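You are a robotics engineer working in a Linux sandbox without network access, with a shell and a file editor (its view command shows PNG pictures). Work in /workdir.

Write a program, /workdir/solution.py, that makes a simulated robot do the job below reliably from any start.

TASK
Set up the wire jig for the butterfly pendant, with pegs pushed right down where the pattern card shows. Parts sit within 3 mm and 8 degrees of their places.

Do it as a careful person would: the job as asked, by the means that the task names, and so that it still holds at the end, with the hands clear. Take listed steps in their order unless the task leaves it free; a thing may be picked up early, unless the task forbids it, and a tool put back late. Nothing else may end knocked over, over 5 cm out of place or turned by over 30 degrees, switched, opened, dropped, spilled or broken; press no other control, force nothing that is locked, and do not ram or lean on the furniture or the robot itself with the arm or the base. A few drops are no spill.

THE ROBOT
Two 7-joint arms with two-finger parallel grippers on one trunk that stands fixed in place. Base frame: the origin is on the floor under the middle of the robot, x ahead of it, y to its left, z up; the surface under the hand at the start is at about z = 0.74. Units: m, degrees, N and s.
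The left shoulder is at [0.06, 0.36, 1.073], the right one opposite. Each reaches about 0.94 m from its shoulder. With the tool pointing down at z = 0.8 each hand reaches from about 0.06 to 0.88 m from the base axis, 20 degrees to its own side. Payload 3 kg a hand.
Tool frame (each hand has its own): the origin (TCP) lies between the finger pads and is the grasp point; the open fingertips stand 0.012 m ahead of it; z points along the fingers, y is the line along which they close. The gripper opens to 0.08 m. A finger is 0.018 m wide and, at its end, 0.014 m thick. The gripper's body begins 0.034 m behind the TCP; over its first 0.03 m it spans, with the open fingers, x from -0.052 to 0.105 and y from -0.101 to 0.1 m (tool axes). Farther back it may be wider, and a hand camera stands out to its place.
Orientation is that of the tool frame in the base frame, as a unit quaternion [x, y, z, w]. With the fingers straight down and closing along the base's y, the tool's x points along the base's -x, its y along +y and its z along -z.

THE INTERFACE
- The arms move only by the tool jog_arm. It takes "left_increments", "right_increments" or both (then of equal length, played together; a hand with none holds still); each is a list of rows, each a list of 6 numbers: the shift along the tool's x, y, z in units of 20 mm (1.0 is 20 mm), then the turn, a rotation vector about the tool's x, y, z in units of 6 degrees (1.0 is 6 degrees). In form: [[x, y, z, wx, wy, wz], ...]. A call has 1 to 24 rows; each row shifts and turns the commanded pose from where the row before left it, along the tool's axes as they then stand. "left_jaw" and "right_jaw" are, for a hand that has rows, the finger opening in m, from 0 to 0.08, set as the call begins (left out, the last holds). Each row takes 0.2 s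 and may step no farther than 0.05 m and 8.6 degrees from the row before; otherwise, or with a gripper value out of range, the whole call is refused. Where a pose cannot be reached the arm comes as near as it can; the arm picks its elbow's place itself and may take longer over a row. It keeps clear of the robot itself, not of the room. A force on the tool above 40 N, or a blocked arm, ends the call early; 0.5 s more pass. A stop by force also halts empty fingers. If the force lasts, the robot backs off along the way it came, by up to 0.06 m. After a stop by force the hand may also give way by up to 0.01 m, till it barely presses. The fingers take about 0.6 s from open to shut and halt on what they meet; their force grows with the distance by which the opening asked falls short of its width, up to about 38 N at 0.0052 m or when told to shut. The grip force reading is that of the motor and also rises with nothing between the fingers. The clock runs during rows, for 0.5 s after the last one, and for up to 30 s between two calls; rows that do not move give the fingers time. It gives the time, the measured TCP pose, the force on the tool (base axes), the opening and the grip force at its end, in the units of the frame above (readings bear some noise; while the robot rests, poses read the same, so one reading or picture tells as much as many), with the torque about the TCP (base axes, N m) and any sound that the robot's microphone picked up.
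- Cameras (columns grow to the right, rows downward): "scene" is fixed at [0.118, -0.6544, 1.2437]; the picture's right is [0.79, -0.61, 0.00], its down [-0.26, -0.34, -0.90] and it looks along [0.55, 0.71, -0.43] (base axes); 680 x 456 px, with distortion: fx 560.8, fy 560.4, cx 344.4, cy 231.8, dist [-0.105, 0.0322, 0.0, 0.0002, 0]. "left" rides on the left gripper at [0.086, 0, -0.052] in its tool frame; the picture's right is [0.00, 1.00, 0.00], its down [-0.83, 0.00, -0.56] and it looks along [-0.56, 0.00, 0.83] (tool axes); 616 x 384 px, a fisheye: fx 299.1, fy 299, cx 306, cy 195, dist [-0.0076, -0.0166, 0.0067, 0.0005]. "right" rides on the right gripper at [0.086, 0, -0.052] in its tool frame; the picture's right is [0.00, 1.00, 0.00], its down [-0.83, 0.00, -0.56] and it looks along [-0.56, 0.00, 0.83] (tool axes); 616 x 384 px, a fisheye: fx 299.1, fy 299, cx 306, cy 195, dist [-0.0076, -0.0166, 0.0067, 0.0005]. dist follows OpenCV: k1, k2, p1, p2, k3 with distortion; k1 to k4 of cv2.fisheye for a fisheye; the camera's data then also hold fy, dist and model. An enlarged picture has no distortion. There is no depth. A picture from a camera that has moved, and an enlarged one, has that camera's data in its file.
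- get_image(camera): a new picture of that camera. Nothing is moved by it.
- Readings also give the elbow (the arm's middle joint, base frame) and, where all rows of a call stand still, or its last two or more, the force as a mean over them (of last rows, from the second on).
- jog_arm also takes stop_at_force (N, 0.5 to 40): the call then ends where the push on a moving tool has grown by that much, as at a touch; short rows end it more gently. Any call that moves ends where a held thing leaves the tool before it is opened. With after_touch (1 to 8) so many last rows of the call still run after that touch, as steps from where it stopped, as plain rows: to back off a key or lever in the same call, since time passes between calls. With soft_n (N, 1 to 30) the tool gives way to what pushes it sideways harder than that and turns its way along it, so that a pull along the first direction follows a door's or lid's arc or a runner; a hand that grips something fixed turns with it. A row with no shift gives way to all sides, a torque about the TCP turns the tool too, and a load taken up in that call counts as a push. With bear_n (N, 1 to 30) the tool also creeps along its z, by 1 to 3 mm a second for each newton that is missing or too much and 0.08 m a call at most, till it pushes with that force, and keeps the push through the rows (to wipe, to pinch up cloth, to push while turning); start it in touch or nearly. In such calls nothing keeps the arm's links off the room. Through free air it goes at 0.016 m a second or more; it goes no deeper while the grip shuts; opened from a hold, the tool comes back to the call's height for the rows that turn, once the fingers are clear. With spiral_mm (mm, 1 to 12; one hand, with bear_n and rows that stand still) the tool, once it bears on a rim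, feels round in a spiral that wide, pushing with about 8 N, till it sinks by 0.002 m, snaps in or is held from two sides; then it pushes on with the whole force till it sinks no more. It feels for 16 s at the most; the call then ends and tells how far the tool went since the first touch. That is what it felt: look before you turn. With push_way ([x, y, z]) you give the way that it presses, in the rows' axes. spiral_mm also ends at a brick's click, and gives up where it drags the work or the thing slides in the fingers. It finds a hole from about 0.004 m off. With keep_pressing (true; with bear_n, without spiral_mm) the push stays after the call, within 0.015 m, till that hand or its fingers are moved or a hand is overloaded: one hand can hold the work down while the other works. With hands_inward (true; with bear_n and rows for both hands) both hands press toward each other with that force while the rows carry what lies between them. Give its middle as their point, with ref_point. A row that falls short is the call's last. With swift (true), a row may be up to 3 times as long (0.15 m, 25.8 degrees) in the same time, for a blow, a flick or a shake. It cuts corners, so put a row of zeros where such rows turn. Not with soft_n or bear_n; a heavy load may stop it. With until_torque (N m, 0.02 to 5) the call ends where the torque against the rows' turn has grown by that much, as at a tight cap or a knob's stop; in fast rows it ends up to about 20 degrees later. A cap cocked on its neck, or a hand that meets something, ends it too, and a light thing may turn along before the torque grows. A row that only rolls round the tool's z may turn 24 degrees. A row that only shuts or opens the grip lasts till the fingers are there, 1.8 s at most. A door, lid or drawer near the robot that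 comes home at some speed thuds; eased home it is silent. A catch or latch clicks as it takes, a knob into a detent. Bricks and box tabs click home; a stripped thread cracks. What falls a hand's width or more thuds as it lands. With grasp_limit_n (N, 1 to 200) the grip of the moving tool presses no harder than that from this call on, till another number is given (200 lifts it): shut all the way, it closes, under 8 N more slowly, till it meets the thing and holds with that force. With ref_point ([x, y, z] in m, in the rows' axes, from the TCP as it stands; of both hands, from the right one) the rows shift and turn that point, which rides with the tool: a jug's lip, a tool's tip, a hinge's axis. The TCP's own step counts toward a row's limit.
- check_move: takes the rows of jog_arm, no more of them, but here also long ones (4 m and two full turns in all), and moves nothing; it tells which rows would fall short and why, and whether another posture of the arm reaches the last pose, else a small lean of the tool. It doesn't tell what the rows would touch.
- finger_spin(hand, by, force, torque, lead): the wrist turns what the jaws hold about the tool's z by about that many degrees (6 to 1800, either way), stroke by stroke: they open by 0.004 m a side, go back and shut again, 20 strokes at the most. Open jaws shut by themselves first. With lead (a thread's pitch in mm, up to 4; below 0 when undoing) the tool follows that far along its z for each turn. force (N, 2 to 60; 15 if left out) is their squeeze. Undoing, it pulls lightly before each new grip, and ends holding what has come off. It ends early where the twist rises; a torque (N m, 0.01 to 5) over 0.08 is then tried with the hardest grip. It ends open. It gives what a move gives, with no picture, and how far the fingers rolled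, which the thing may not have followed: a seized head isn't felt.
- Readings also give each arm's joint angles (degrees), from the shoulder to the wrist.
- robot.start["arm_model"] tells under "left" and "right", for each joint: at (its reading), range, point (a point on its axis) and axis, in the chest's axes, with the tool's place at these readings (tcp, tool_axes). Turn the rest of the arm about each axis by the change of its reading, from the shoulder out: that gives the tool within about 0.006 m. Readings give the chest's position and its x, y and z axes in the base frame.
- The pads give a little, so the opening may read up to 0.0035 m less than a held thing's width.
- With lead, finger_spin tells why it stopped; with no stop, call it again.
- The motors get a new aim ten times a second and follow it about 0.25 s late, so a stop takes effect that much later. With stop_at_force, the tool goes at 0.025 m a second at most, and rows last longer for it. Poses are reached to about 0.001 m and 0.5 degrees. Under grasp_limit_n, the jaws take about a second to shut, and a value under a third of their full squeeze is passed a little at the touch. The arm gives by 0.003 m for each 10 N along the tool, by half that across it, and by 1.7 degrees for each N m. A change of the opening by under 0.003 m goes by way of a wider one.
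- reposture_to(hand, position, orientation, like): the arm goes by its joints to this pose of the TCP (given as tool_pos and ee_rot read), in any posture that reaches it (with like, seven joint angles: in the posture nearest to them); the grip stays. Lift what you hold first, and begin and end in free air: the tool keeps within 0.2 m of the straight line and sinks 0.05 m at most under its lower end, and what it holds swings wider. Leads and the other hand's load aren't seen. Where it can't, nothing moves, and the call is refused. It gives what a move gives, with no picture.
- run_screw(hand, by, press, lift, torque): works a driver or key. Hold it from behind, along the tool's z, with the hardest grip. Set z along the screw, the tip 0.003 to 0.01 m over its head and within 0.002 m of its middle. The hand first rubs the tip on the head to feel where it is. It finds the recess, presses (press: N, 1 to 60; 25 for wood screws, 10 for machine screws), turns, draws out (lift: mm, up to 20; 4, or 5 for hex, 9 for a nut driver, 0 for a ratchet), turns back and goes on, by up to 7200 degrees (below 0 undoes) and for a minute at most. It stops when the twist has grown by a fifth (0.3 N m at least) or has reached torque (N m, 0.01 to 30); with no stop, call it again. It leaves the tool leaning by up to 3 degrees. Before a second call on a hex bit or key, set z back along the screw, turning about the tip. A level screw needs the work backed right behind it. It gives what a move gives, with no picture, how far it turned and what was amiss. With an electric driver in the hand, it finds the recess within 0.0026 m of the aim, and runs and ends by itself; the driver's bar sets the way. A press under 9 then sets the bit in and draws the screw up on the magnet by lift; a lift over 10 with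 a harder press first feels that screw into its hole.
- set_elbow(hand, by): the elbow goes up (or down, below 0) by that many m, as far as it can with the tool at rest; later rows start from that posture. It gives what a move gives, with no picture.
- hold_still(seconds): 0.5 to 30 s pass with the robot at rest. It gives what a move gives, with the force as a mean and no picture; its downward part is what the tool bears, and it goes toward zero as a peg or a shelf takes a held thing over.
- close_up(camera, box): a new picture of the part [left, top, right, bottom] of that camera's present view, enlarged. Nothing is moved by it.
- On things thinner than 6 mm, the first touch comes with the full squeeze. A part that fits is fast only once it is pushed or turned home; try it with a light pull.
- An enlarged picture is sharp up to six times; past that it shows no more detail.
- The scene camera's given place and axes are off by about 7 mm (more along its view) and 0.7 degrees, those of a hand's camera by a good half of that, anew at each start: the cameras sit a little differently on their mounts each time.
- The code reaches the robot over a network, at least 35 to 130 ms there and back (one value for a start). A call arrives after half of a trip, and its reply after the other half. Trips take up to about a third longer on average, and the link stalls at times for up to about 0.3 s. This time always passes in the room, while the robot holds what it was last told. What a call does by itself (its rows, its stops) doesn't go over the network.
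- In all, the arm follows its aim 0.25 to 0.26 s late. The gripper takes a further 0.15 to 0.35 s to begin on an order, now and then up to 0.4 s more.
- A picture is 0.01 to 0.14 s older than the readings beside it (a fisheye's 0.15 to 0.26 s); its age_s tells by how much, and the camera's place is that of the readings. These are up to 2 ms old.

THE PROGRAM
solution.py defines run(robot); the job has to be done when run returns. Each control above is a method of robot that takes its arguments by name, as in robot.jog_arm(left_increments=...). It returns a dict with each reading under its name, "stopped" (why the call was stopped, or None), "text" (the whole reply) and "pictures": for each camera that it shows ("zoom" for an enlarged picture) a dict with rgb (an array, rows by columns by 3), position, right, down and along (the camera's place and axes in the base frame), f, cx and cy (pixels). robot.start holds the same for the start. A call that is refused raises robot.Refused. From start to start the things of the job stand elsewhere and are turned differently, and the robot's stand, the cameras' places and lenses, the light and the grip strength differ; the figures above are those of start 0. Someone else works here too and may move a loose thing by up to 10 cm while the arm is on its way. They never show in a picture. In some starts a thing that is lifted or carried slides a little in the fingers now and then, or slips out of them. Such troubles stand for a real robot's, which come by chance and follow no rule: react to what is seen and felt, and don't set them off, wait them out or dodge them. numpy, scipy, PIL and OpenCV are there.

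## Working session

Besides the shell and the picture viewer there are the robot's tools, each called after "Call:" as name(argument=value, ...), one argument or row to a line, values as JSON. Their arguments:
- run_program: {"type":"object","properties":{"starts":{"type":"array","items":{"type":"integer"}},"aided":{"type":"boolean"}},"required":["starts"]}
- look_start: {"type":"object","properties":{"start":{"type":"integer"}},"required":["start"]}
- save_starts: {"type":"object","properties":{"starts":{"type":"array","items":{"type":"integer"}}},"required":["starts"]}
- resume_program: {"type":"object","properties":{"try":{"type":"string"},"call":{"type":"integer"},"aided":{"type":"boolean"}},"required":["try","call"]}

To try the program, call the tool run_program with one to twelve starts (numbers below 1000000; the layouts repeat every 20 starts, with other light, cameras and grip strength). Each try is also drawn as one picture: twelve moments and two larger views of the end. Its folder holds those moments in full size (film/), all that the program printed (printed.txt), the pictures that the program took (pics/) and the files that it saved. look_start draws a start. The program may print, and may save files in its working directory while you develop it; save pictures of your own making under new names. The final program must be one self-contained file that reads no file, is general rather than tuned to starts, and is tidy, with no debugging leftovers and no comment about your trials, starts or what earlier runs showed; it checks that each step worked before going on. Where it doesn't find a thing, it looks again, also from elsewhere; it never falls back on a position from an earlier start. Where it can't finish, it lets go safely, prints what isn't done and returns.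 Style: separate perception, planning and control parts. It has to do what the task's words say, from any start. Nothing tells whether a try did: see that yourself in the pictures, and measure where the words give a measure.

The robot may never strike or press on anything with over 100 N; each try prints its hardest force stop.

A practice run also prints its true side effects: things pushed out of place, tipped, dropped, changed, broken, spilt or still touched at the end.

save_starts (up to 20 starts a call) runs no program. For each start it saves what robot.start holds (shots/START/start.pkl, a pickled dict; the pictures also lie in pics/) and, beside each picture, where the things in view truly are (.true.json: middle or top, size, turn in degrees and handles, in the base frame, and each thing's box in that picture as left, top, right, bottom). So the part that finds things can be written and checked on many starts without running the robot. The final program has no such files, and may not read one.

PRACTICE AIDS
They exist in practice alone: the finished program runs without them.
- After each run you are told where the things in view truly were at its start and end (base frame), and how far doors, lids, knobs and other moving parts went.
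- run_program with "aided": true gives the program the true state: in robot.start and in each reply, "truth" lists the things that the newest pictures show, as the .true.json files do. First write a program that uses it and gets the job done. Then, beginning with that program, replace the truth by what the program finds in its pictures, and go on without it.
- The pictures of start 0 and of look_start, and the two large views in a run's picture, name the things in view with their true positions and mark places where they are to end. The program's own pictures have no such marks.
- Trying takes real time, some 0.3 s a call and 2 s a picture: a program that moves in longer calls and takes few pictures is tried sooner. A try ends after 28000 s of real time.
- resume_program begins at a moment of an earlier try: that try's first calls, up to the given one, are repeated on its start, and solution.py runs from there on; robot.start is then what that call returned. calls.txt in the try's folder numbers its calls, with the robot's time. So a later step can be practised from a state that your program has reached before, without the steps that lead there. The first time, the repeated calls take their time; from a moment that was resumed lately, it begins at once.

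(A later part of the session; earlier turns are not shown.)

View /workdir/dev/scenes_a.png

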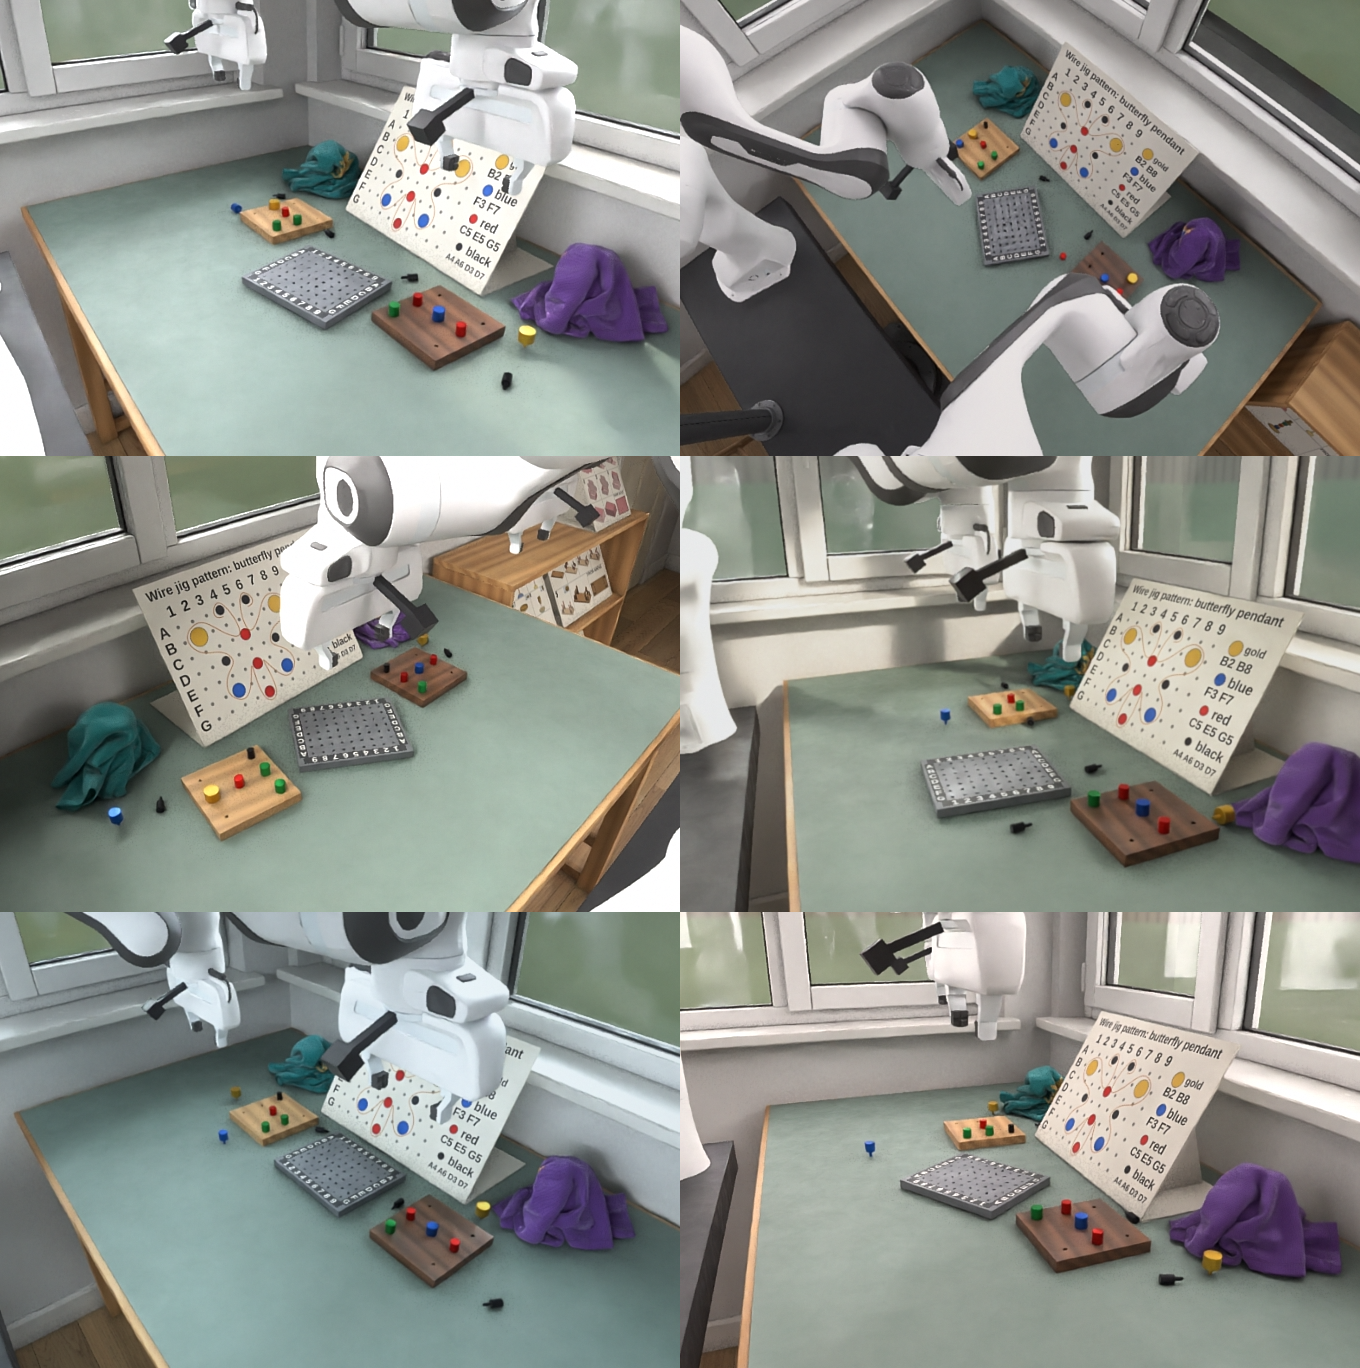

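```bash
cd /workdir; sed -n '52,400p' dev/survey.txt | grep -v green | cut -c1-110
```

```text
== 3 [0.5565, 0.1333, 0.9998] [0.5298, -0.2408, 1.0128] [0.0002, -0.0002, 1.0729] [ 0.2704 -0.7686  1.1508] [(
    black jig peg [0.516, -0.186, 0.746]  -91.0 90 [0.74, 0.753] 
    black jig peg [0.675, 0.149, 0.746]  160.0 90 [0.74, 0.753] 
    black jig peg [0.691, -0.072, 0.746]  -84.0 90 [0.74, 0.753] 
    black jig peg [0.711, 0.381, 0.746]  178.0 90 [0.74, 0.753] 
    blue jig peg [0.523, 0.22, 0.755]  -83.0 0 [0.74, 0.77] 
    blue jig peg [0.67, -0.24, 0.761]  90.0 0 [0.746, 0.776] 
    gold jig peg [0.771, -0.282, 0.752]  -90.0 90 [0.736, 0.769] 
    gold jig peg [0.812, 0.251, 0.755]  45.0 0 [0.74, 0.77] 
    pale peg block [0.67, 0.24, 0.749] [0.144, 0.144, 0.018] -90.0 0 [0.74, 0.758] 
    red jig peg [0.67, -0.288, 0.761]  90.0 0 [0.746, 0.776] 
    red jig peg [0.67, -0.192, 0.761]  90.0 0 [0.746, 0.776] 
    red jig peg [0.67, 0.24, 0.761]  90.0 0 [0.746, 0.776] 
    wire jig plate [0.526, -0.042, 0.748] [0.2, 0.164, 0.016] -5.0 0 [0.74, 0.756] 
== 4 [0.6452, 0.2242, 0.9938] [0.6311, -0.2902, 1.089] [0.0, -0.0001, 1.073] [ 0.2482 -0.6295  1.3625] [((456,
    black jig peg [0.739, -0.391, 0.746]  57.0 90 [0.74, 0.753] 
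    black jig peg [0.787, -0.143, 0.746]  98.0 90 [0.74, 0.753] 
    black jig peg [0.829, 0.287, 0.761]  88.0 0 [0.746, 0.776] 
    black jig peg [0.835, 0.134, 0.746]  -148.0 90 [0.74, 0.753] 
    blue jig peg [0.65, 0.231, 0.755]  -120.0 0 [0.74, 0.77] 
    blue jig peg [0.77, -0.24, 0.761]  90.0 0 [0.746, 0.776] 
    gold jig peg [0.765, 0.379, 0.755]  160.0 0 [0.74, 0.77] 
    gold jig peg [0.879, -0.259, 0.755]  -131.0 0 [0.74, 0.77] 
    pale peg block [0.78, 0.241, 0.749] [0.144, 0.144, 0.018] -92.0 0 [0.74, 0.758] 
    red jig peg [0.77, -0.288, 0.761]  90.0 0 [0.746, 0.776] 
    red jig peg [0.77, -0.192, 0.761]  90.0 0 [0.746, 0.776] 
    red jig peg [0.78, 0.241, 0.761]  88.0 0 [0.746, 0.776] 
    wire jig plate [0.77, 0.0, 0.748] [0.2, 0.164, 0.016] -90.0 0 [0.74, 0.756] 
== 5 [0.6025, 0.2977, 1.0358] [0.4975, -0.1956, 1.0629] [0.0001, -0.0, 1.0731] [ 0.3273 -0.765   1.1345] [((45
    black jig peg [0.723, -0.286, 0.746]  -110.0 90 [0.74, 0.753] 
    black jig peg [0.726, 0.286, 0.761]  88.0 0 [0.746, 0.776] 
    black jig peg [0.767, -0.119, 0.746]  -177.0 90 [0.739, 0.754] 
    black jig peg [0.816, 0.339, 0.746]  28.0 90 [0.74, 0.753] 
    blue jig peg [0.432, 0.295, 0.755]  9.0 0 [0.74, 0.77] 
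    blue jig peg [0.67, -0.14, 0.761]  90.0 0 [0.746, 0.776] 
    gold jig peg [0.752, 0.478, 0.755]  -59.0 0 [0.74, 0.77] 
    gold jig peg [0.782, -0.289, 0.755]  -105.0 0 [0.74, 0.77] 
    pale peg block [0.68, 0.335, 0.749] [0.144, 0.144, 0.018] -92.0 0 [0.74, 0.758] 
    red jig peg [0.67, -0.188, 0.761]  90.0 0 [0.746, 0.776] 
    red jig peg [0.67, -0.092, 0.761]  90.0 0 [0.746, 0.776] 
    red jig peg [0.68, 0.335, 0.761]  88.0 0 [0.746, 0.776] 
    wire jig plate [0.583, 0.084, 0.748] [0.2, 0.164, 0.016] 123.0 0 [0.74, 0.756] 
== 6 [0.5518, 0.2786, 0.9843] [0.5955, -0.3246, 0.9969] [-0.0, 0.0, 1.073] [ 0.3741 -0.1719  1.7623] [((456, 6
    black jig peg [0.55, -0.274, 0.746]  108.0 90 [0.74, 0.753] 
    black jig peg [0.652, -0.091, 0.746]  -10.0 90 [0.74, 0.753] 
    black jig peg [0.716, 0.339, 0.761]  88.0 0 [0.746, 0.776] 
    black jig peg [0.75, 0.241, 0.746]  175.0 90 [0.74, 0.753] 
    blue jig peg [0.535, 0.404, 0.755]  -29.0 0 [0.74, 0.77] 
    blue jig peg [0.679, -0.201, 0.761]  99.0 0 [0.746, 0.776] 
    gold jig peg [0.725, 0.437, 0.755]  154.0 0 [0.74, 0.77] 
    gold jig peg [0.734, -0.242, 0.761]  99.0 0 [0.746, 0.776] 
    pale peg block [0.667, 0.292, 0.749] [0.144, 0.144, 0.018] -92.0 0 [0.74, 0.758] 
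    red jig peg [0.667, 0.292, 0.761]  88.0 0 [0.746, 0.776] 
    red jig peg [0.686, -0.249, 0.761]  99.0 0 [0.746, 0.776] 
    red jig peg [0.786, -0.202, 0.755]  123.0 0 [0.74, 0.77] 
    wire jig plate [0.635, 0.073, 0.748] [0.2, 0.164, 0.016] 35.0 0 [0.74, 0.756] 
== 7 [0.5584, 0.3412, 0.9817] [0.6235, -0.1208, 1.0675] [0.0, 0.0001, 1.0728] [0.2786 0.2501 1.785 ] [((456, 6
    black jig peg [0.622, -0.138, 0.761]  90.0 0 [0.746, 0.776] 
    black jig peg [0.683, 0.028, 0.746]  58.0 90 [0.74, 0.753] 
    black jig peg [0.721, 0.239, 0.746]  84.0 90 [0.74, 0.753] 
    black jig peg [0.743, 0.533, 0.746]  -79.0 90 [0.74, 0.753] 
    blue jig peg [0.61, 0.513, 0.755]  -116.0 0 [0.74, 0.77] 
    blue jig peg [0.67, -0.09, 0.761]  90.0 0 [0.746, 0.776] 
    gold jig peg [0.67, 0.438, 0.761]  90.0 0 [0.746, 0.776] 
    gold jig peg [0.718, -0.138, 0.761]  90.0 0 [0.746, 0.776] 
    pale peg block [0.67, 0.39, 0.749] [0.144, 0.144, 0.018] -90.0 0 [0.74, 0.758] 
    red jig peg [0.67, -0.042, 0.761]  90.0 0 [0.746, 0.776] 
    red jig peg [0.67, 0.39, 0.761]  90.0 0 [0.746, 0.776] 
    red jig peg [0.679, -0.246, 0.755]  -70.0 0 [0.74, 0.77] 
    wire jig plate [0.574, 0.174, 0.748] [0.2, 0.164, 0.016] 12.0 0 [0.74, 0.756] 
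== 8 [0.5153, 0.2289, 1.0164] [0.5928, -0.2469, 1.0687] [-0.0001, 0.0002, 1.0729] [0.3657 0.2146 1.7809] [((45
    black jig peg [0.652, -0.344, 0.746]  168.0 90 [0.74, 0.753] 
    black jig peg [0.722, 0.44, 0.746]  0.0 90 [0.737, 0.755] 
    black jig peg [0.745, 0.213, 0.746]  -51.0 90 [0.74, 0.753] 
    black jig peg [0.773, -0.082, 0.746]  90.0 90 [0.739, 0.754] 
    blue jig peg [0.628, 0.446, 0.755]  -104.0 0 [0.74, 0.77] 
    blue jig peg [0.677, -0.123, 0.761]  92.0 0 [0.746, 0.776] 
    gold jig peg [0.67, 0.388, 0.761]  90.0 0 [0.746, 0.776] 
    gold jig peg [0.726, -0.17, 0.761]  92.0 0 [0.746, 0.776] 
    pale peg block [0.67, 0.34, 0.749] [0.144, 0.144, 0.018] -90.0 0 [0.74, 0.758] 
    red jig peg [0.67, 0.34, 0.761]  90.0 0 [0.746, 0.776] 
    red jig peg [0.675, -0.075, 0.761]  92.0 0 [0.746, 0.776] 
    red jig peg [0.772, -0.28, 0.755]  153.0 0 [0.74, 0.77] 
    wire jig plate [0.6, 0.131, 0.748] [0.2, 0.164, 0.016] 87.0 0 [0.74, 0.756] 
== 9 [0.5239, 0.1673, 1.0452] [0.5216, -0.291, 1.0482] [0.0001, -0.0001, 1.0729] [0.1313 0.7265 1.3644] [((456
    black jig peg [0.553, -0.258, 0.746]  -90.0 90 [0.737, 0.755] 
    black jig peg [0.677, -0.046, 0.746]  -130.0 90 [0.74, 0.753] 
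    black jig peg [0.751, 0.247, 0.746]  -4.0 90 [0.74, 0.753] 
    black jig peg [0.779, 0.327, 0.746]  20.0 90 [0.74, 0.753] 
    blue jig peg [0.605, 0.391, 0.749]  175.0 90 [0.738, 0.76] 
    blue jig peg [0.649, -0.188, 0.761]  91.0 0 [0.746, 0.776] 
    dark peg block [0.65, -0.188, 0.749] [0.144, 0.144, 0.018] -89.0 0 [0.74, 0.758] 
    gold jig peg [0.644, 0.43, 0.755]  171.0 0 [0.74, 0.77] 
    gold jig peg [0.713, -0.288, 0.752]  0.0 90 [0.735, 0.768] 
    red jig peg [0.65, -0.236, 0.761]  91.0 0 [0.746, 0.776] 
    red jig peg [0.658, 0.331, 0.761]  -13.0 0 [0.746, 0.776] 
    red jig peg [0.738, -0.077, 0.755]  -113.0 0 [0.74, 0.77] 
    wire jig plate [0.527, 0.05, 0.748] [0.2, 0.164, 0.016] 167.0 0 [0.74, 0.756] 
== 10 [0.5888, 0.1195, 1.0478] [0.5646, -0.3107, 0.9902] [0.0, 0.0002, 1.0727] [ 0.2725 -0.8684  1.1822] [((45
    black jig peg [0.72, -0.437, 0.746]  -77.0 90 [0.74, 0.753] 
    black jig peg [0.742, -0.218, 0.746]  -85.0 90 [0.739, 0.754] 
    black jig peg [0.757, 0.183, 0.746]  100.0 90 [0.737, 0.755] 
    black jig peg [0.797, 0.227, 0.746]  56.0 90 [0.74, 0.753] 
    blue jig peg [0.604, 0.326, 0.755]  -152.0 0 [0.74, 0.77] 
    blue jig peg [0.643, -0.278, 0.761]  95.0 0 [0.746, 0.776] 
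    dark peg block [0.643, -0.278, 0.749] [0.144, 0.144, 0.018] -85.0 0 [0.74, 0.758] 
    gold jig peg [0.672, 0.306, 0.755]  59.0 0 [0.74, 0.77] 
    gold jig peg [0.778, -0.289, 0.755]  61.0 0 [0.74, 0.77] 
    red jig peg [0.639, -0.23, 0.761]  95.0 0 [0.746, 0.776] 
    red jig peg [0.647, -0.326, 0.761]  95.0 0 [0.746, 0.776] 
    red jig peg [0.67, 0.19, 0.761]  90.0 0 [0.746, 0.776] 
    wire jig plate [0.567, -0.027, 0.748] [0.2, 0.164, 0.016] -24.0 0 [0.74, 0.756] 
== 11 [0.4796, 0.2244, 1.0503] [0.6445, -0.2509, 1.0478] [0.0, -0.0002, 1.073] [0.327  0.3529 1.7894] [((456, 
    black jig peg [0.507, -0.179, 0.746]  -150.0 90 [0.74, 0.753] 
    black jig peg [0.753, 0.106, 0.746]  -76.0 90 [0.74, 0.753] 
    black jig peg [0.773, -0.148, 0.746]  85.0 90 [0.737, 0.755] 
    black jig peg [0.786, 0.369, 0.746]  58.0 90 [0.74, 0.753] 
    blue jig peg [0.651, 0.474, 0.755]  -113.0 0 [0.74, 0.77] 
    blue jig peg [0.67, -0.19, 0.761]  90.0 0 [0.746, 0.776] 
    dark peg block [0.67, -0.19, 0.749] [0.144, 0.144, 0.018] -90.0 0 [0.74, 0.758] 
    gold jig peg [0.556, 0.307, 0.755]  -174.0 0 [0.74, 0.77] 
    gold jig peg [0.746, -0.287, 0.755]  129.0 0 [0.74, 0.77] 
    red jig peg [0.635, -0.068, 0.755]  -168.0 0 [0.74, 0.77] 
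    red jig peg [0.66, 0.292, 0.761]  91.0 0 [0.746, 0.776] 
    red jig peg [0.67, -0.238, 0.761]  90.0 0 [0.746, 0.776] 
    wire jig plate [0.555, 0.08, 0.748] [0.2, 0.164, 0.016] -172.0 0 [0.74, 0.756] 
== 12 [0.5274, 0.2422, 1.0455] [0.5031, -0.1993, 1.0621] [-0.0001, -0.0001, 1.073] [0.3924 0.2397 1.7652] [((4
    black jig peg [0.622, -0.238, 0.761]  90.0 0 [0.746, 0.776] 
    black jig peg [0.718, -0.142, 0.761]  90.0 0 [0.746, 0.776] 
    black jig peg [0.759, 0.116, 0.746]  0.0 90 [0.74, 0.753] 
    black jig peg [0.775, 0.385, 0.746]  -106.0 90 [0.74, 0.753] 
    blue jig peg [0.658, 0.42, 0.755]  -121.0 0 [0.74, 0.77] 
    blue jig peg [0.67, -0.19, 0.761]  90.0 0 [0.746, 0.776] 
    gold jig peg [0.737, 0.452, 0.755]  -89.0 0 [0.74, 0.77] 
    gold jig peg [0.794, -0.187, 0.755]  90.0 0 [0.74, 0.77] 
    pale peg block [0.67, 0.29, 0.749] [0.144, 0.144, 0.018] -90.0 0 [0.74, 0.758] 
    red jig peg [0.67, -0.238, 0.761]  90.0 0 [0.746, 0.776] 
    red jig peg [0.67, 0.29, 0.761]  90.0 0 [0.746, 0.776] 
    red jig peg [0.728, -0.007, 0.755]  99.0 0 [0.74, 0.77] 
    wire jig plate [0.558, 0.056, 0.748] [0.2, 0.164, 0.016] -157.0 0 [0.74, 0.756] 
== 13 [0.5126, 0.3044, 1.0345] [0.6461, -0.2119, 0.9915] [0.0001, -0.0001, 1.0731] [ 0.2344 -0.7395  1.1043] [
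    black jig peg [0.545, -0.059, 0.746]  33.0 90 [0.74, 0.753] 
    black jig peg [0.71, 0.187, 0.746]  124.0 90 [0.74, 0.753] 
    black jig peg [0.718, -0.092, 0.761]  90.0 0 [0.746, 0.776] 
    black jig peg [0.796, 0.371, 0.746]  -64.0 90 [0.74, 0.753] 
    blue jig peg [0.533, 0.341, 0.755]  -6.0 0 [0.74, 0.77] 
    blue jig peg [0.67, -0.14, 0.761]  90.0 0 [0.746, 0.776] 
    dark peg block [0.67, -0.14, 0.749] [0.144, 0.144, 0.018] -90.0 0 [0.74, 0.758] 
    gold jig peg [0.67, 0.388, 0.761]  90.0 0 [0.746, 0.776] 
    gold jig peg [0.757, -0.262, 0.755]  -63.0 0 [0.74, 0.77] 
    red jig peg [0.529, -0.213, 0.755]  -152.0 0 [0.74, 0.77] 
    red jig peg [0.67, -0.092, 0.761]  90.0 0 [0.746, 0.776] 
    red jig peg [0.67, 0.34, 0.761]  90.0 0 [0.746, 0.776] 
    wire jig plate [0.531, 0.149, 0.748] [0.2, 0.164, 0.016] 89.0 0 [0.74, 0.756] 
== 14 [0.6248, 0.1378, 1.0279] [0.48, -0.2059, 1.0705] [0.0002, 0.0001, 1.0729] [ 0.3894 -0.6738  1.5014] [((4
    black jig peg [0.571, -0.227, 0.746]  132.0 90 [0.74, 0.753] 
    black jig peg [0.728, 0.255, 0.761]  77.0 0 [0.746, 0.776] 
    black jig peg [0.734, -0.142, 0.746]  82.0 90 [0.74, 0.753] 
    black jig peg [0.766, 0.173, 0.746]  -11.0 90 [0.739, 0.754] 
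    blue jig peg [0.635, 0.276, 0.761]  77.0 0 [0.746, 0.776] 
    blue jig peg [0.684, -0.253, 0.761]  91.0 0 [0.746, 0.776] 
    gold jig peg [0.585, 0.338, 0.755]  58.0 0 [0.74, 0.77] 
    gold jig peg [0.681, -0.403, 0.755]  127.0 0 [0.74, 0.77] 
    pale peg block [0.671, 0.218, 0.749] [0.144, 0.144, 0.018] -103.0 0 [0.74, 0.758] 
    red jig peg [0.671, 0.218, 0.761]  77.0 0 [0.746, 0.776] 
    red jig peg [0.683, -0.205, 0.761]  91.0 0 [0.746, 0.776] 
    red jig peg [0.685, -0.301, 0.761]  91.0 0 [0.746, 0.776] 
    wire jig plate [0.596, 0.007, 0.748] [0.2, 0.164, 0.016] -8.0 0 [0.74, 0.756] 
== 15 [0.559, 0.2959, 1.0095] [0.5829, -0.2765, 1.0232] [-0.0001, -0.0001, 1.0729] [0.4    0.3107 1.7225] [((4
    black jig peg [0.65, -0.214, 0.761]  95.0 0 [0.746, 0.776] 
    black jig peg [0.762, 0.384, 0.761]  88.0 0 [0.746, 0.776] 
    black jig peg [0.77, 0.163, 0.746]  -22.0 90 [0.74, 0.753] 
    black jig peg [0.793, -0.107, 0.746]  97.0 90 [0.739, 0.754] 
    blue jig peg [0.694, -0.162, 0.761]  95.0 0 [0.746, 0.776] 
    blue jig peg [0.709, 0.444, 0.755]  86.0 0 [0.74, 0.77] 
    gold jig peg [0.746, -0.206, 0.761]  95.0 0 [0.746, 0.776] 
    gold jig peg [0.824, 0.355, 0.755]  -71.0 0 [0.74, 0.77] 
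    pale peg block [0.713, 0.338, 0.749] [0.144, 0.144, 0.018] -92.0 0 [0.74, 0.758] 
    red jig peg [0.703, -0.263, 0.748]  -174.0 90 [0.737, 0.758] 
    red jig peg [0.713, 0.338, 0.761]  88.0 0 [0.746, 0.776] 
    red jig peg [0.804, -0.041, 0.755]  -44.0 0 [0.74, 0.77] 
    wire jig plate [0.608, 0.106, 0.748] [0.2, 0.164, 0.016] 163.0 0 [0.74, 0.756] 
== 16 [0.5725, 0.2022, 1.0631] [0.5295, -0.2409, 1.0871] [-0.0001, -0.0001, 1.073] [0.141  0.6302 1.4869] [((4
    black jig peg [0.681, -0.222, 0.746]  -69.0 90 [0.739, 0.754] 
    black jig peg [0.782, -0.032, 0.746]  12.0 90 [0.74, 0.753] 
    black jig peg [0.785, 0.249, 0.746]  112.0 90 [0.739, 0.754] 
    black jig peg [0.789, 0.364, 0.746]  -179.0 90 [0.739, 0.754] 
    blue jig peg [0.593, 0.276, 0.755]  -40.0 0 [0.74, 0.77] 
    blue jig peg [0.72, -0.14, 0.761]  90.0 0 [0.746, 0.776] 
    gold jig peg [0.702, 0.475, 0.755]  16.0 0 [0.74, 0.77] 
    gold jig peg [0.823, -0.179, 0.752]  91.0 90 [0.738, 0.766] 
    pale peg block [0.708, 0.325, 0.749] [0.144, 0.144, 0.018] -91.0 0 [0.74, 0.758] 
    red jig peg [0.708, 0.325, 0.761]  89.0 0 [0.746, 0.776] 
    red jig peg [0.72, -0.092, 0.761]  90.0 0 [0.746, 0.776] 
    red jig peg [0.766, -0.269, 0.755]  -93.0 0 [0.74, 0.77] 
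    wire jig plate [0.599, 0.095, 0.748] [0.2, 0.164, 0.016] 36.0 0 [0.74, 0.756] 
== 17 [0.4986, 0.1226, 1.0499] [0.5, -0.3827, 1.0505] [-0.0001, -0.0001, 1.073] [ 0.4308 -0.0251  1.8085] [((4
    black jig peg [0.588, -0.424, 0.746]  15.0 90 [0.738, 0.755] 
    black jig peg [0.752, -0.209, 0.746]  93.0 90 [0.74, 0.753] 
    black jig peg [0.752, 0.121, 0.761]  90.0 0 [0.746, 0.776] 
    black jig peg [0.828, 0.215, 0.746]  87.0 90 [0.74, 0.753] 
    blue jig peg [0.694, -0.318, 0.761]  102.0 0 [0.746, 0.776] 
    blue jig peg [0.723, 0.303, 0.755]  154.0 0 [0.74, 0.77] 
    dark peg block [0.694, -0.318, 0.749] [0.144, 0.144, 0.018] -78.0 0 [0.74, 0.758] 
    gold jig peg [0.776, 0.368, 0.755]  -132.0 0 [0.74, 0.77] 
    gold jig peg [0.816, -0.299, 0.755]  83.0 0 [0.74, 0.77] 
    red jig peg [0.678, -0.187, 0.755]  151.0 0 [0.74, 0.77] 
    red jig peg [0.704, -0.365, 0.761]  102.0 0 [0.746, 0.776] 
    red jig peg [0.704, 0.169, 0.761]  90.0 0 [0.746, 0.776] 
    wire jig plate [0.676, -0.035, 0.748] [0.2, 0.164, 0.016] 86.0 0 [0.74, 0.756] 
== 18 [0.5823, 0.3499, 1.026] [0.595, -0.2699, 1.0065] [0.0, 0.0, 1.073] [0.4414 0.1181 1.805 ] [((456, 680, 3
    black jig peg [0.668, -0.138, 0.746]  -38.0 90 [0.737, 0.755] 
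    black jig peg [0.804, -0.008, 0.746]  5.0 90 [0.74, 0.753] 
    black jig peg [0.806, 0.149, 0.746]  95.0 90 [0.74, 0.753] 
    black jig peg [0.833, 0.386, 0.761]  91.0 0 [0.746, 0.776] 
    blue jig peg [0.619, 0.331, 0.755]  -91.0 0 [0.74, 0.77] 
    blue jig peg [0.779, -0.142, 0.761]  92.0 0 [0.746, 0.776] 
    dark peg block [0.779, -0.142, 0.749] [0.144, 0.144, 0.018] -88.0 0 [0.74, 0.758] 
    gold jig peg [0.788, 0.437, 0.755]  46.0 0 [0.74, 0.77] 
    gold jig peg [0.837, -0.292, 0.755]  -159.0 0 [0.74, 0.77] 
    red jig peg [0.779, 0.054, 0.755]  106.0 0 [0.74, 0.77] 
    red jig peg [0.786, 0.337, 0.761]  91.0 0 [0.746, 0.776] 
    red jig peg [0.858, -0.25, 0.755]  -10.0 0 [0.74, 0.77] 
    wire jig plate [0.627, 0.123, 0.748] [0.2, 0.164, 0.016] -4.0 0 [0.74, 0.756] 
== 19 [0.4589, 0.2352, 1.0829] [0.5903, -0.2729, 1.0242] [-0.0002, -0.0001, 1.0731] [0.2194 0.7537 1.3875] [((
    black jig peg [0.601, -0.231, 0.746]  170.0 90 [0.74, 0.753] 
    black jig peg [0.742, 0.232, 0.746]  -105.0 90 [0.74, 0.753] 
    black jig peg [0.768, 0.388, 0.761]  90.0 0 [0.746, 0.776] 
    black jig peg [0.798, -0.041, 0.746]  -49.0 90 [0.74, 0.753] 
    blue jig peg [0.72, -0.14, 0.761]  90.0 0 [0.746, 0.776] 
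    blue jig peg [0.763, 0.445, 0.755]  50.0 0 [0.74, 0.77] 
    dark peg block [0.72, -0.14, 0.749] [0.144, 0.144, 0.018] -90.0 0 [0.74, 0.758] 
    gold jig peg [0.744, 0.49, 0.755]  23.0 0 [0.74, 0.77] 
    gold jig peg [0.824, -0.176, 0.752]  90.0 90 [0.735, 0.768] 
    red jig peg [0.695, -0.268, 0.755]  -38.0 0 [0.74, 0.77] 
    red jig peg [0.72, -0.092, 0.761]  90.0 0 [0.746, 0.776] 
    red jig peg [0.72, 0.34, 0.761]  90.0 0 [0.746, 0.776] 
    wire jig plate [0.698, 0.095, 0.748] [0.2, 0.164, 0.016] 95.0 0 [0.74, 0.756] 
```

View /workdir/dev/scenes_b.png

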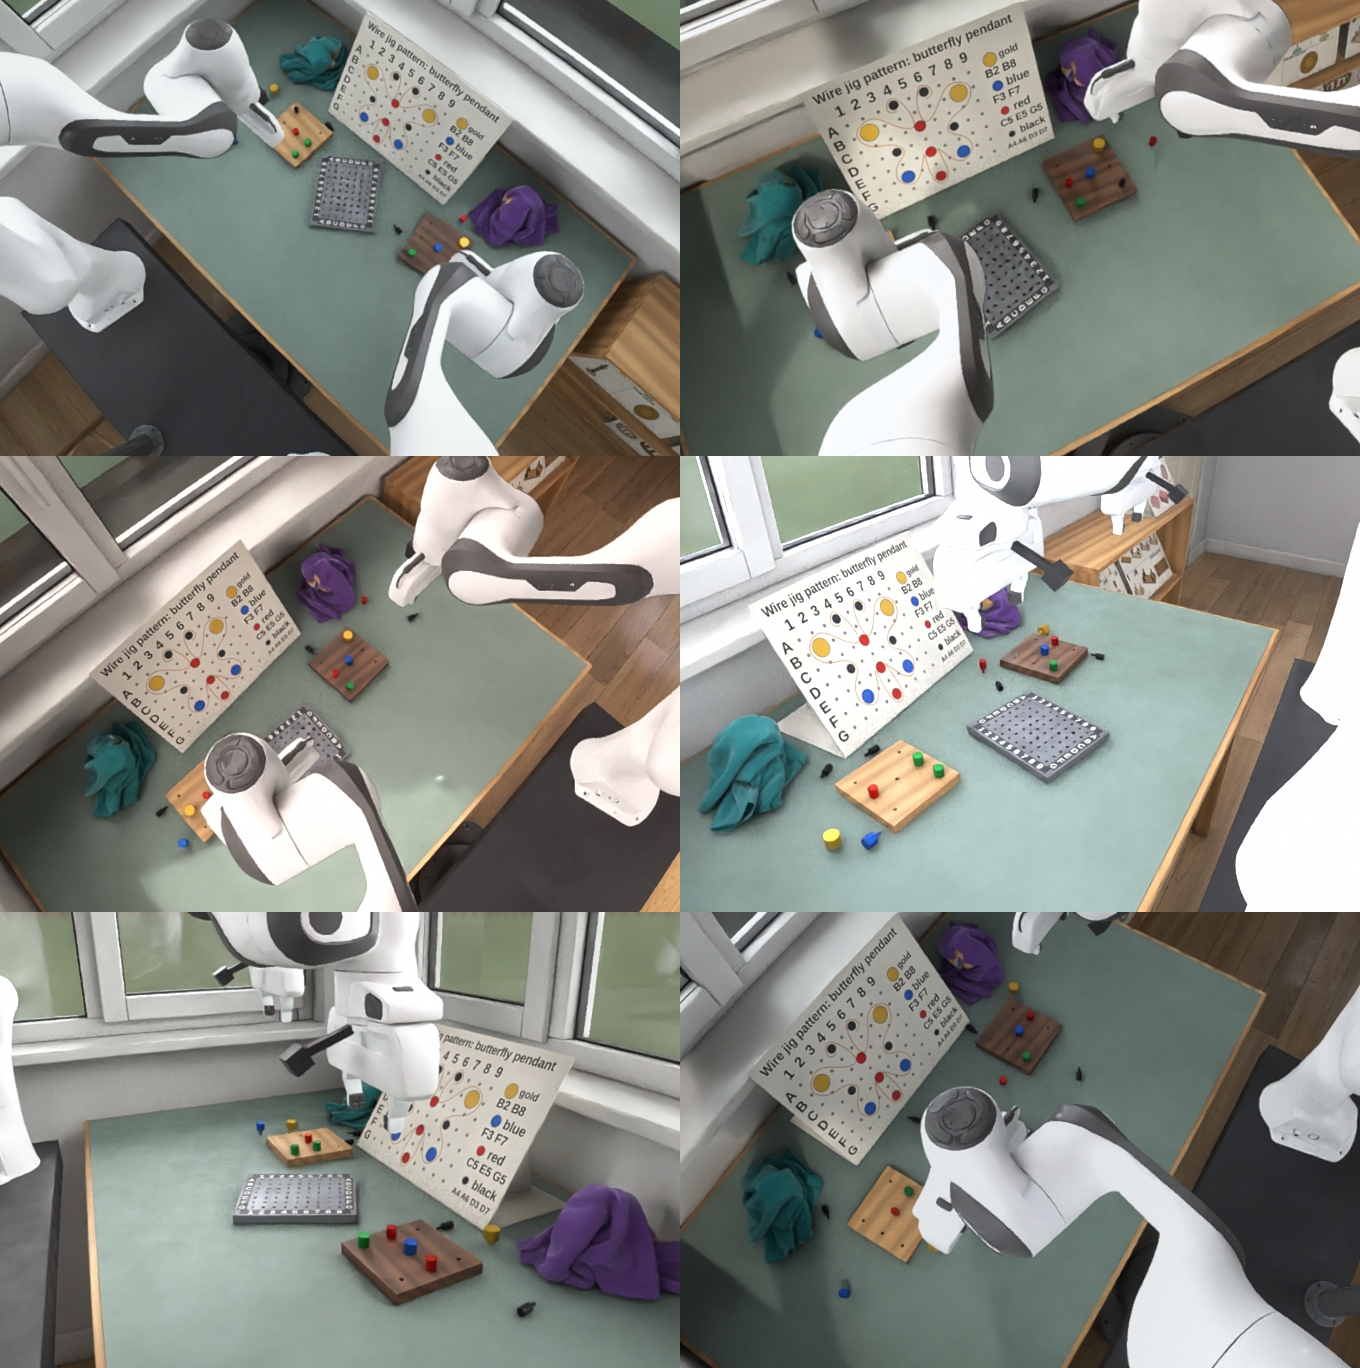

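```bash
cd /workdir; cat > dev/base0.py <<'E'
import pickle, time, os
import numpy as np, cv2
from scipy.spatial.transform import Rotation as Rot
DOWN=np.diag([-1.,1,-1])
def Rz(d): return Rot.from_euler('z',d,degrees=True).as_matrix()
def Ry(d): return Rot.from_euler('y',d,degrees=True).as_matrix()
def Rx(d): return Rot.from_euler('x',d,degrees=True).as_matrix()
def rows_between(p0,R0,p1,R1,step=0.04,ang=8.0,n=None):
    rv=Rot.from_matrix(R0.T@R1).as_rotvec()
    if n is None: n=int(max(1,np.ceil(np.linalg.norm(p1-p0)/step),np.ceil(np.degrees(np.linalg.norm(rv))/ang)))
    rows=[];R=R0;dR=Rot.from_rotvec(rv/n).as_matrix()
    for i in range(n):
        rows.append([float(v) for v in np.r_[R.T@(p1-p0)/n/0.02,np.degrees(rv/n)/6]]);R=R@dR
    return rows
class Bot:
    def __init__(s,robot):
        s.r=robot;s.last=dict(robot.start);s.n=0;s.log=[]
    def upd(s,rep):
        s.last.update({k:v for k,v in rep.items() if k!='pictures'});return rep
    def pose(s,h):
        return np.array(s.last[h+'_tool_pos'],float),Rot.from_quat(s.last[h+'_ee_rot']).as_matrix()
    def go(s,h,p,R=None,step=0.04,ang=8.0,jaw=None,quiet=False,**kw):
        p0,R0=s.pose(h);p=np.array(p,float)
        if R is None:R=R0
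        rows=rows_between(p0,R0,p,R,step,ang)
        for i in range(0,len(rows),24):
            a={h+'_increments':rows[i:i+24]};a.update(kw)
            if jaw is not None:a[h+'_jaw']=jaw
            rep=s.upd(s.r.jog_arm(**a))
            if rep['stopped']:print('STOP',rep['stopped']);break
        p1,R1=s.pose(h)
        if not quiet:print('go',h,np.round(p,4),'err mm',np.round((p1-p)*1e3,1),'deg',np.round(np.degrees(Rot.from_matrix(R1@R.T).as_rotvec()),2),'F',s.last[h+'_ft_force'],'w',s.last[h+'_grip_width'],s.last[h+'_grasp_force'],'q',s.last[h+'_joint angles'],'t',s.last['time'])
        return rep
    def jaw(s,h,w,**kw):
        rep=s.upd(s.r.jog_arm(**{h+'_increments':[[0]*6],h+'_jaw':w},**kw))
        print('jaw',h,w,s.last[h+'_grip_width'],s.last[h+'_grasp_force'],'F',s.last[h+'_ft_force'],s.last[h+'_tool_pos'],rep['stopped'],'t',s.last['time']);return rep
    def pic(s,cam,box=None,tag=''):
        rep=s.r.get_image(camera=cam) if box is None else s.r.close_up(camera=cam,box=[int(b) for b in box])
        s.upd(rep)
        pic=dict(list(rep['pictures'].values())[0])
        pic.update(cam=cam,box=box,tag=tag,state={k:v for k,v in s.last.items() if k not in('pictures','text','arm_model')})
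        pickle.dump(pic,open(f'p{s.n:03d}.pkl','wb'));s.n+=1
        return rep
E
cat dev/base0.py > solution.py; cat >> solution.py <<'E'
def run(robot):
    b=Bot(robot)
    print(os.getcwd(),os.path.exists('/workdir/dev'),os.cpu_count())
    print(robot.start['truth'][:2])
    rep=b.go('right',[0.5,-0.35,1.0],DOWN)
    print(rep['text'],list(rep['pictures']),list(rep))
    rep=b.go('left',[0.58,0.03,0.90],DOWN)
    rep=b.pic('left');print(rep['text'],list(rep))
    rep=b.pic('left',[156,0,456,200]);print(rep['text'],list(rep),{k:(v if k!='rgb' else v.shape) for k,v in rep['pictures']['zoom'].items()})
    b.go('left',[0.58,0.03,0.90],DOWN)
    b.go('left',[0.58,0.03,0.90],DOWN)
    b.go('left',[0.58,0.03,0.81],DOWN)
    b.pic('left')
    rep=b.pic('left',[256,100,356,200]);print({k:(v if k!='rgb' else v.shape) for k,v in rep['pictures']['zoom'].items()})
    b.go('left',[0.62,0.36,0.83],DOWN)
    b.pic('left')
    b.pic('left',[280,100,430,200])
    b.go('left',[0.5,0.1,0.95],DOWN)
    b.jaw('left',0.0)
    b.pic('left')
    b.pic('left',[231,270,381,370])
    # look at left hand with right camera
    R=Rz(90)@Ry(-50)@DOWN
    print(robot.check_move(right_increments=rows_between(*b.pose('right'),np.array([0.5,-0.15,1.05]),R))['text'])
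    b.go('right',[0.5,-0.15,1.05],R)
    b.pic('right')
    b.pic('right',[156,50,456,300])
    b.go('left',[0.5,0.1,0.95],Rz(-90)@DOWN,jaw=0.02)
    b.pic('right')
    b.pic('right',[156,50,456,300])
    b.pic('scene')
E
```

```text
(no output)
```

Call:
run_program(
  starts=[0],
  aided=true,
)

```text
start 0: the program ran to its end; ended at 21 s after 24 calls; force stops 0; side effects: none; picture: runs/003_start0/film.png
truly, at the start (base frame, m): wire jig plate middle [0.583, 0.028, 0.748], turned -79.0 degrees; blue jig peg middle [0.619, 0.388, 0.749], turned 179.0 degrees; gold jig peg middle [0.677, 0.326, 0.761], turned 89.0 degrees; red jig peg middle [0.676, 0.278, 0.761], turned 89.0 degrees; black jig peg middle [0.736, 0.406, 0.746], turned 43.0 degrees; black jig peg middle [0.716, 0.179, 0.746], turned 176.0 degrees; black jig peg middle [0.643, -0.332, 0.746], turned 120.0 degrees; red jig peg middle [0.665, -0.135, 0.761], turned 87.0 degrees; blue jig peg middle [0.663, -0.183, 0.761], turned 87.0 degrees; red jig peg middle [0.661, -0.231, 0.761], turned 87.0 degrees; black jig peg middle [0.726, -0.051, 0.746], turned 60.0 degrees; gold jig peg middle [0.733, -0.294, 0.755], turned 151.0 degrees; green jig peg middle [0.617, -0.133, 0.761], turned 87.0 degrees; dark peg block middle [0.663, -0.183, 0.749], turned -93.0 degrees; green jig peg middle [0.627, 0.231, 0.761], turned 89.0 degrees; green jig peg middle [0.675, 0.23, 0.761], turned 89.0 degrees
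truly, at the end (base frame, m): wire jig plate middle [0.583, 0.028, 0.748], turned -79.0 degrees; blue jig peg middle [0.619, 0.388, 0.749], turned 179.0 degrees; gold jig peg middle [0.677, 0.326, 0.761], turned 89.0 degrees; red jig peg middle [0.676, 0.278, 0.761], turned 89.0 degrees; black jig peg middle [0.736, 0.406, 0.746], turned 43.0 degrees; black jig peg middle [0.716, 0.179, 0.746], turned 176.0 degrees; black jig peg middle [0.643, -0.332, 0.746], turned 120.0 degrees; red jig peg middle [0.665, -0.135, 0.761], turned 87.0 degrees; blue jig peg middle [0.663, -0.183, 0.761], turned 87.0 degrees; red jig peg middle [0.661, -0.231, 0.761], turned 87.0 degrees; black jig peg middle [0.726, -0.051, 0.746], turned 60.0 degrees; gold jig peg middle [0.733, -0.294, 0.755], turned 151.0 degrees; green jig peg middle [0.627, 0.231, 0.761], turned 89.0 degrees; green jig peg middle [0.675, 0.23, 0.761], turned 89.0 degrees; green jig peg middle [0.617, -0.133, 0.761], turned 87.0 degrees; pale peg block middle [0.676, 0.278, 0.749], turned -91.0 degrees
0.0001], [0.0002, 0.0001, 1.0]] [] ['stopped', 'text', 'time', 'left_tool_pos', 'left_ee_rot', 'left_ft_force', 'left_torque', 'left_grip_width', 'left_grasp_force', 'left_joint angles', 'left_elbow', 'right_tool_pos', 'right_ee_rot', 'right_ft_force', 'right_torque', 'right_grip_width', 'right_grasp_force', 'right_joint angles', 'right_elbow', "right joints allow a turn about the tool's z of", 'chest position', 'chest axes', 'truth', 'pictures']
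go left [0.58 0.03 0.9 ] err mm [-0.8  1.6  1.1] deg [0. 0. 0.] F [0.2, -0.9, -0.3] w 0.08 0.2 q [20.1, 24.1, 12.8, 112.8, -7.5, 43.8, 37.3] t 4.1
taken ['stopped', 'text', 'taken', 'truth', 'pictures']
1.54 times; it has an f, cx and cy of its own ['stopped', 'text', '1.54 times; it has an f, cx and cy of its own', 'truth', 'pictures'] {'position': array([0.4926, 0.0313, 0.953 ]), 'right': array([1.e-03, 1.e+00, 4.e-04]), 'down': array([ 0.8261, -0.0009,  0.5636]), 'along': array([ 5.636e-01, -3.000e-04, -8.261e-01]), 'f': 460.5, 'cx': 307.8, 'cy': 503.9, 'age_s': 0.196, 'rgb': (616, 616, 3)}
go left [0.58 0.03 0.9 ] err mm [ 0.2 -0.7 -0.8] deg [0. 0. 0.] F [-0.1, -0.7, 0.1] w 0.08 0.1 q [20.3, 24.6, 12.8, 112.4, -7.7, 43.8, 37.5] t 5.8
go left [0.58 0.03 0.9 ] err mm [ 0.1 -0.8  0.2] deg [0. 0. 0.] F [0.4, 0.1, 0.3] w 0.08 0.1 q [20.3, 24.5, 12.8, 112.4, -7.6, 43.9, 37.5] t 6.5
go left [0.58 0.03 0.81] err mm [-0.1  1.2  1. ] deg [ 0.    0.   -0.11] F [0.7, 0.0, 0.0] w 0.08 0.1 q [21.8, 34.3, 10.5, 112.1, -10.4, 34.5, 39.1] t 7.7
{'position': array([0.4929, 0.0313, 0.8622]), 'right': array([1.6e-03, 1.0e+00, 1.0e-04]), 'down': array([ 0.8262, -0.0015,  0.5634]), 'along': array([ 5.634e-01, -8.000e-04, -8.262e-01]), 'f': 1758.6, 'cx': 307.8, 'cy': 585.1, 'age_s': 0.182, 'rgb': (616, 616, 3)}
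go left [0.62 0.36 0.83] err mm [-0.7 -2.6  0.9] deg [-0.11  0.   -0.11] F [0.4, -0.2, 0.1] w 0.08 0.0 q [-6.9, 24.5, 6.8, 125.1, -5.3, 30.6, 3.7] t 10.2
go left [0.5  0.1  0.95] err mm [ 0.9 -0.8 -3.3] deg [ 0.11 -0.11  0.11] F [0.7, 1.1, -0.3] w 0.08 0.0 q [12.1, 4.3, 18.6, 133.6, -2.3, 42.3, 32.4] t 12.5
jaw left 0.0 0.0002 28.6 F [-0.6, 0.2, 1.0] [0.5014, 0.0996, 0.9468] None t 13.9
every row is in reach
go right [ 0.5  -0.15  1.05] err mm [ 0.5 -0.5  2.3] deg [ 0.01 -0.43  0.16] F [1.0, -0.5, 0.7] w 0.0799 0.0 q [37.7, -11.9, -24.6, 141.0, 58.6, 53.6, -115.6] t 17.2
go left [0.5  0.1  0.95] err mm [-0.2  1.7 -0.2] deg [ 0.08  0.08 -0.08] F [0.7, -0.1, 0.5] w 0.0203 0.2 q [8.7, 3.7, 21.7, 133.9, -2.0, 42.8, -58.3] t 20.4
```

```bash
cd /workdir; ls runs/003_start0 runs/003_start0/pics; head -30 runs/003_start0/printed.txt | cut -c1-400; head -5 runs/003_start0/calls.txt | cut -c1-300
```

```text
runs/003_start0:
calls.txt
film
film.png
p000.pkl
p001.pkl
p002.pkl
p003.pkl
p004.pkl
p005.pkl
p006.pkl
p007.pkl
p008.pkl
p009.pkl
p010.pkl
p011.pkl
p012.pkl
pics
printed.txt
solution.py

runs/003_start0/pics:
000_left.json
000_left.png
000_right.json
000_right.png
000_scene.json
000_scene.png
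003_left.json
003_left.png
004_zoom.json
004_zoom.png
009_left.json
009_left.png
010_zoom.json
010_zoom.png
012_left.json
012_left.png
013_zoom.json
013_zoom.png
017_left.json
017_left.png
018_zoom.json
018_zoom.png
021_right.json
021_right.png
022_zoom.json
022_zoom.png
025_right.json
025_right.png
026_zoom.json
026_zoom.png
027_scene.json
027_scene.png
/workdir/runs/003_start0 True 2
[{'name': 'wire jig plate', 'centre': [0.583, 0.028, 0.748], 'size': [0.2, 0.164, 0.016], 'yaw': -79.0, 'tilt': 0, 'foot_top_z': [0.74, 0.756]}, {'name': 'blue jig peg', 'centre': [0.619, 0.388, 0.749], 'size': [0.019, 0.019, 0.03], 'yaw': 179.0, 'tilt': 90, 'foot_top_z': [0.738, 0.76]}]
go right [ 0.5  -0.35  1.  ] err mm [ 0.3 -0.1 -1.7] deg [ 0.11 -0.23  0.11] F [0.0, 0.3, -0.7] w 0.0799 0.1 q [1.9, -12.8, -0.7, 144.6, -0.1, 48.1, 1.2] t 1.4
time: 1.4
left_tool_pos: [0.5546, 0.239, 1.0667]
left_ee_rot: [0.0, 1.0, 0.0, 0.0]
left_ft_force: [0.6, -0.7, -0.2]
left_torque: [-0.01, 0.04, -0.02]
left_grip_width: 0.08
left_grasp_force: 0.0
left_joint angles: [7.4, -6.3, 6.2, 126.5, 0.8, 59.8, 13.2]
left_elbow: [0.1047, 0.3449, 1.3953]
right_tool_pos: [0.5003, -0.3501, 0.9983]
right_ee_rot: [-0.001, 1.0, 0.001, 0.002]
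right_ft_force: [0.0, 0.3, -0.7]
right_torque: [0.0, 0.04, 0.03]
right_grip_width: 0.0799
right_grasp_force: 0.1
right_joint angles: [1.9, -12.8, -0.7, 144.6, -0.1, 48.1, 1.2]
right_elbow: [0.0711, -0.365, 1.3984]
right joints allow a turn about the tool's z of: [120.0, -220.0]
chest position: [0.0001, 0.0002, 1.0729]
chest axes: [[1.0, -0.0001, -0.0002], [0.0001, 1.0, -0.0001], [0.0002, 0.0001, 1.0]] [] ['stopped', 'text', 'time', 'left_tool_pos', 'left_ee_rot', 'left_ft_force', 'left_torque', 'left_grip_width', 'left_grasp_force', 'left_joint angles', 'left_elbow', 'right_tool_pos', 'right_ee_rot', 'right_ft_force', 'right_torque', 'right_grip_width', 'right_grasp_force', 'right_joint angles', 'right_elbow', 
go left [0.58 0.03 0.9 ] err mm [-0.8  1.6  1.1] deg [0. 0. 0.] F [0.2, -0.9, -0.3] w 0.08 0.2 q [20.1, 24.1, 12.8, 112.8, -7.5, 43.8, 37.3] t 4.1
taken ['stopped', 'text', 'taken', 'truth', 'pictures']
1.54 times; it has an f, cx and cy of its own ['stopped', 'text', '1.54 times; it has an f, cx and cy of its own', 'truth', 'pictures'] {'position': array([0.4926, 0.0313, 0.953 ]), 'right': array([1.e-03, 1.e+00, 4.e-04]), 'down': array([ 0.8261, -0.0009,  0.5636]), 'along': array([ 5.636e-01, -3.000e-04, -8.261e-01]), 'f': 460.5, 'cx': 307.8, 'cy': 503.9, 'age_s': 0.196, 'rgb': (616, 616, 3)}
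go left [0.58 0.03 0.9 ] err mm [ 0.2 -0.7 -0.8] deg [0. 0. 0.] F [-0.1, -0.7, 0.1] w 0.08 0.1 q [20.3, 24.6, 12.8, 112.4, -7.7, 43.8, 37.5] t 5.8
go left [0.58 0.03 0.9 ] err mm [ 0.1 -0.8  0.2] deg [0. 0. 0.] F [0.4, 0.1, 0.3] w 0.08 0.1 q [20.3, 24.5, 12.8, 112.4, -7.6, 43.9, 37.5] t 6.5
go left [0.58 0.03 0.81] err mm [-0.1  1.2  1. ] deg [ 0.    0.   -0.11] F [0.7, 0.0, 0.0] w 0.08 0.1 q [21.8, 34.3, 10.5, 112.1, -10.4, 34.5, 39.1] t 7.7
{'position': array([0.4929, 0.0313, 0.8622]), 'right': array([1.6e-03, 1.0e+00, 1.0e-04]), 'down': array([ 0.8262, -0.0015,  0.5634]), 'along': array([ 5.634e-01, -8.000e-04, -8.262e-01]), 'f': 1758.6, 'cx': 307.8, 'cy': 585.1, 'age_s': 0.182, 'rgb': (616, 616, 3)}
1 1.4 s jog_arm
2 4.1 s jog_arm
3 4.2 s get_image
4 4.2 s close_up
5 5.8 s jog_arm
```

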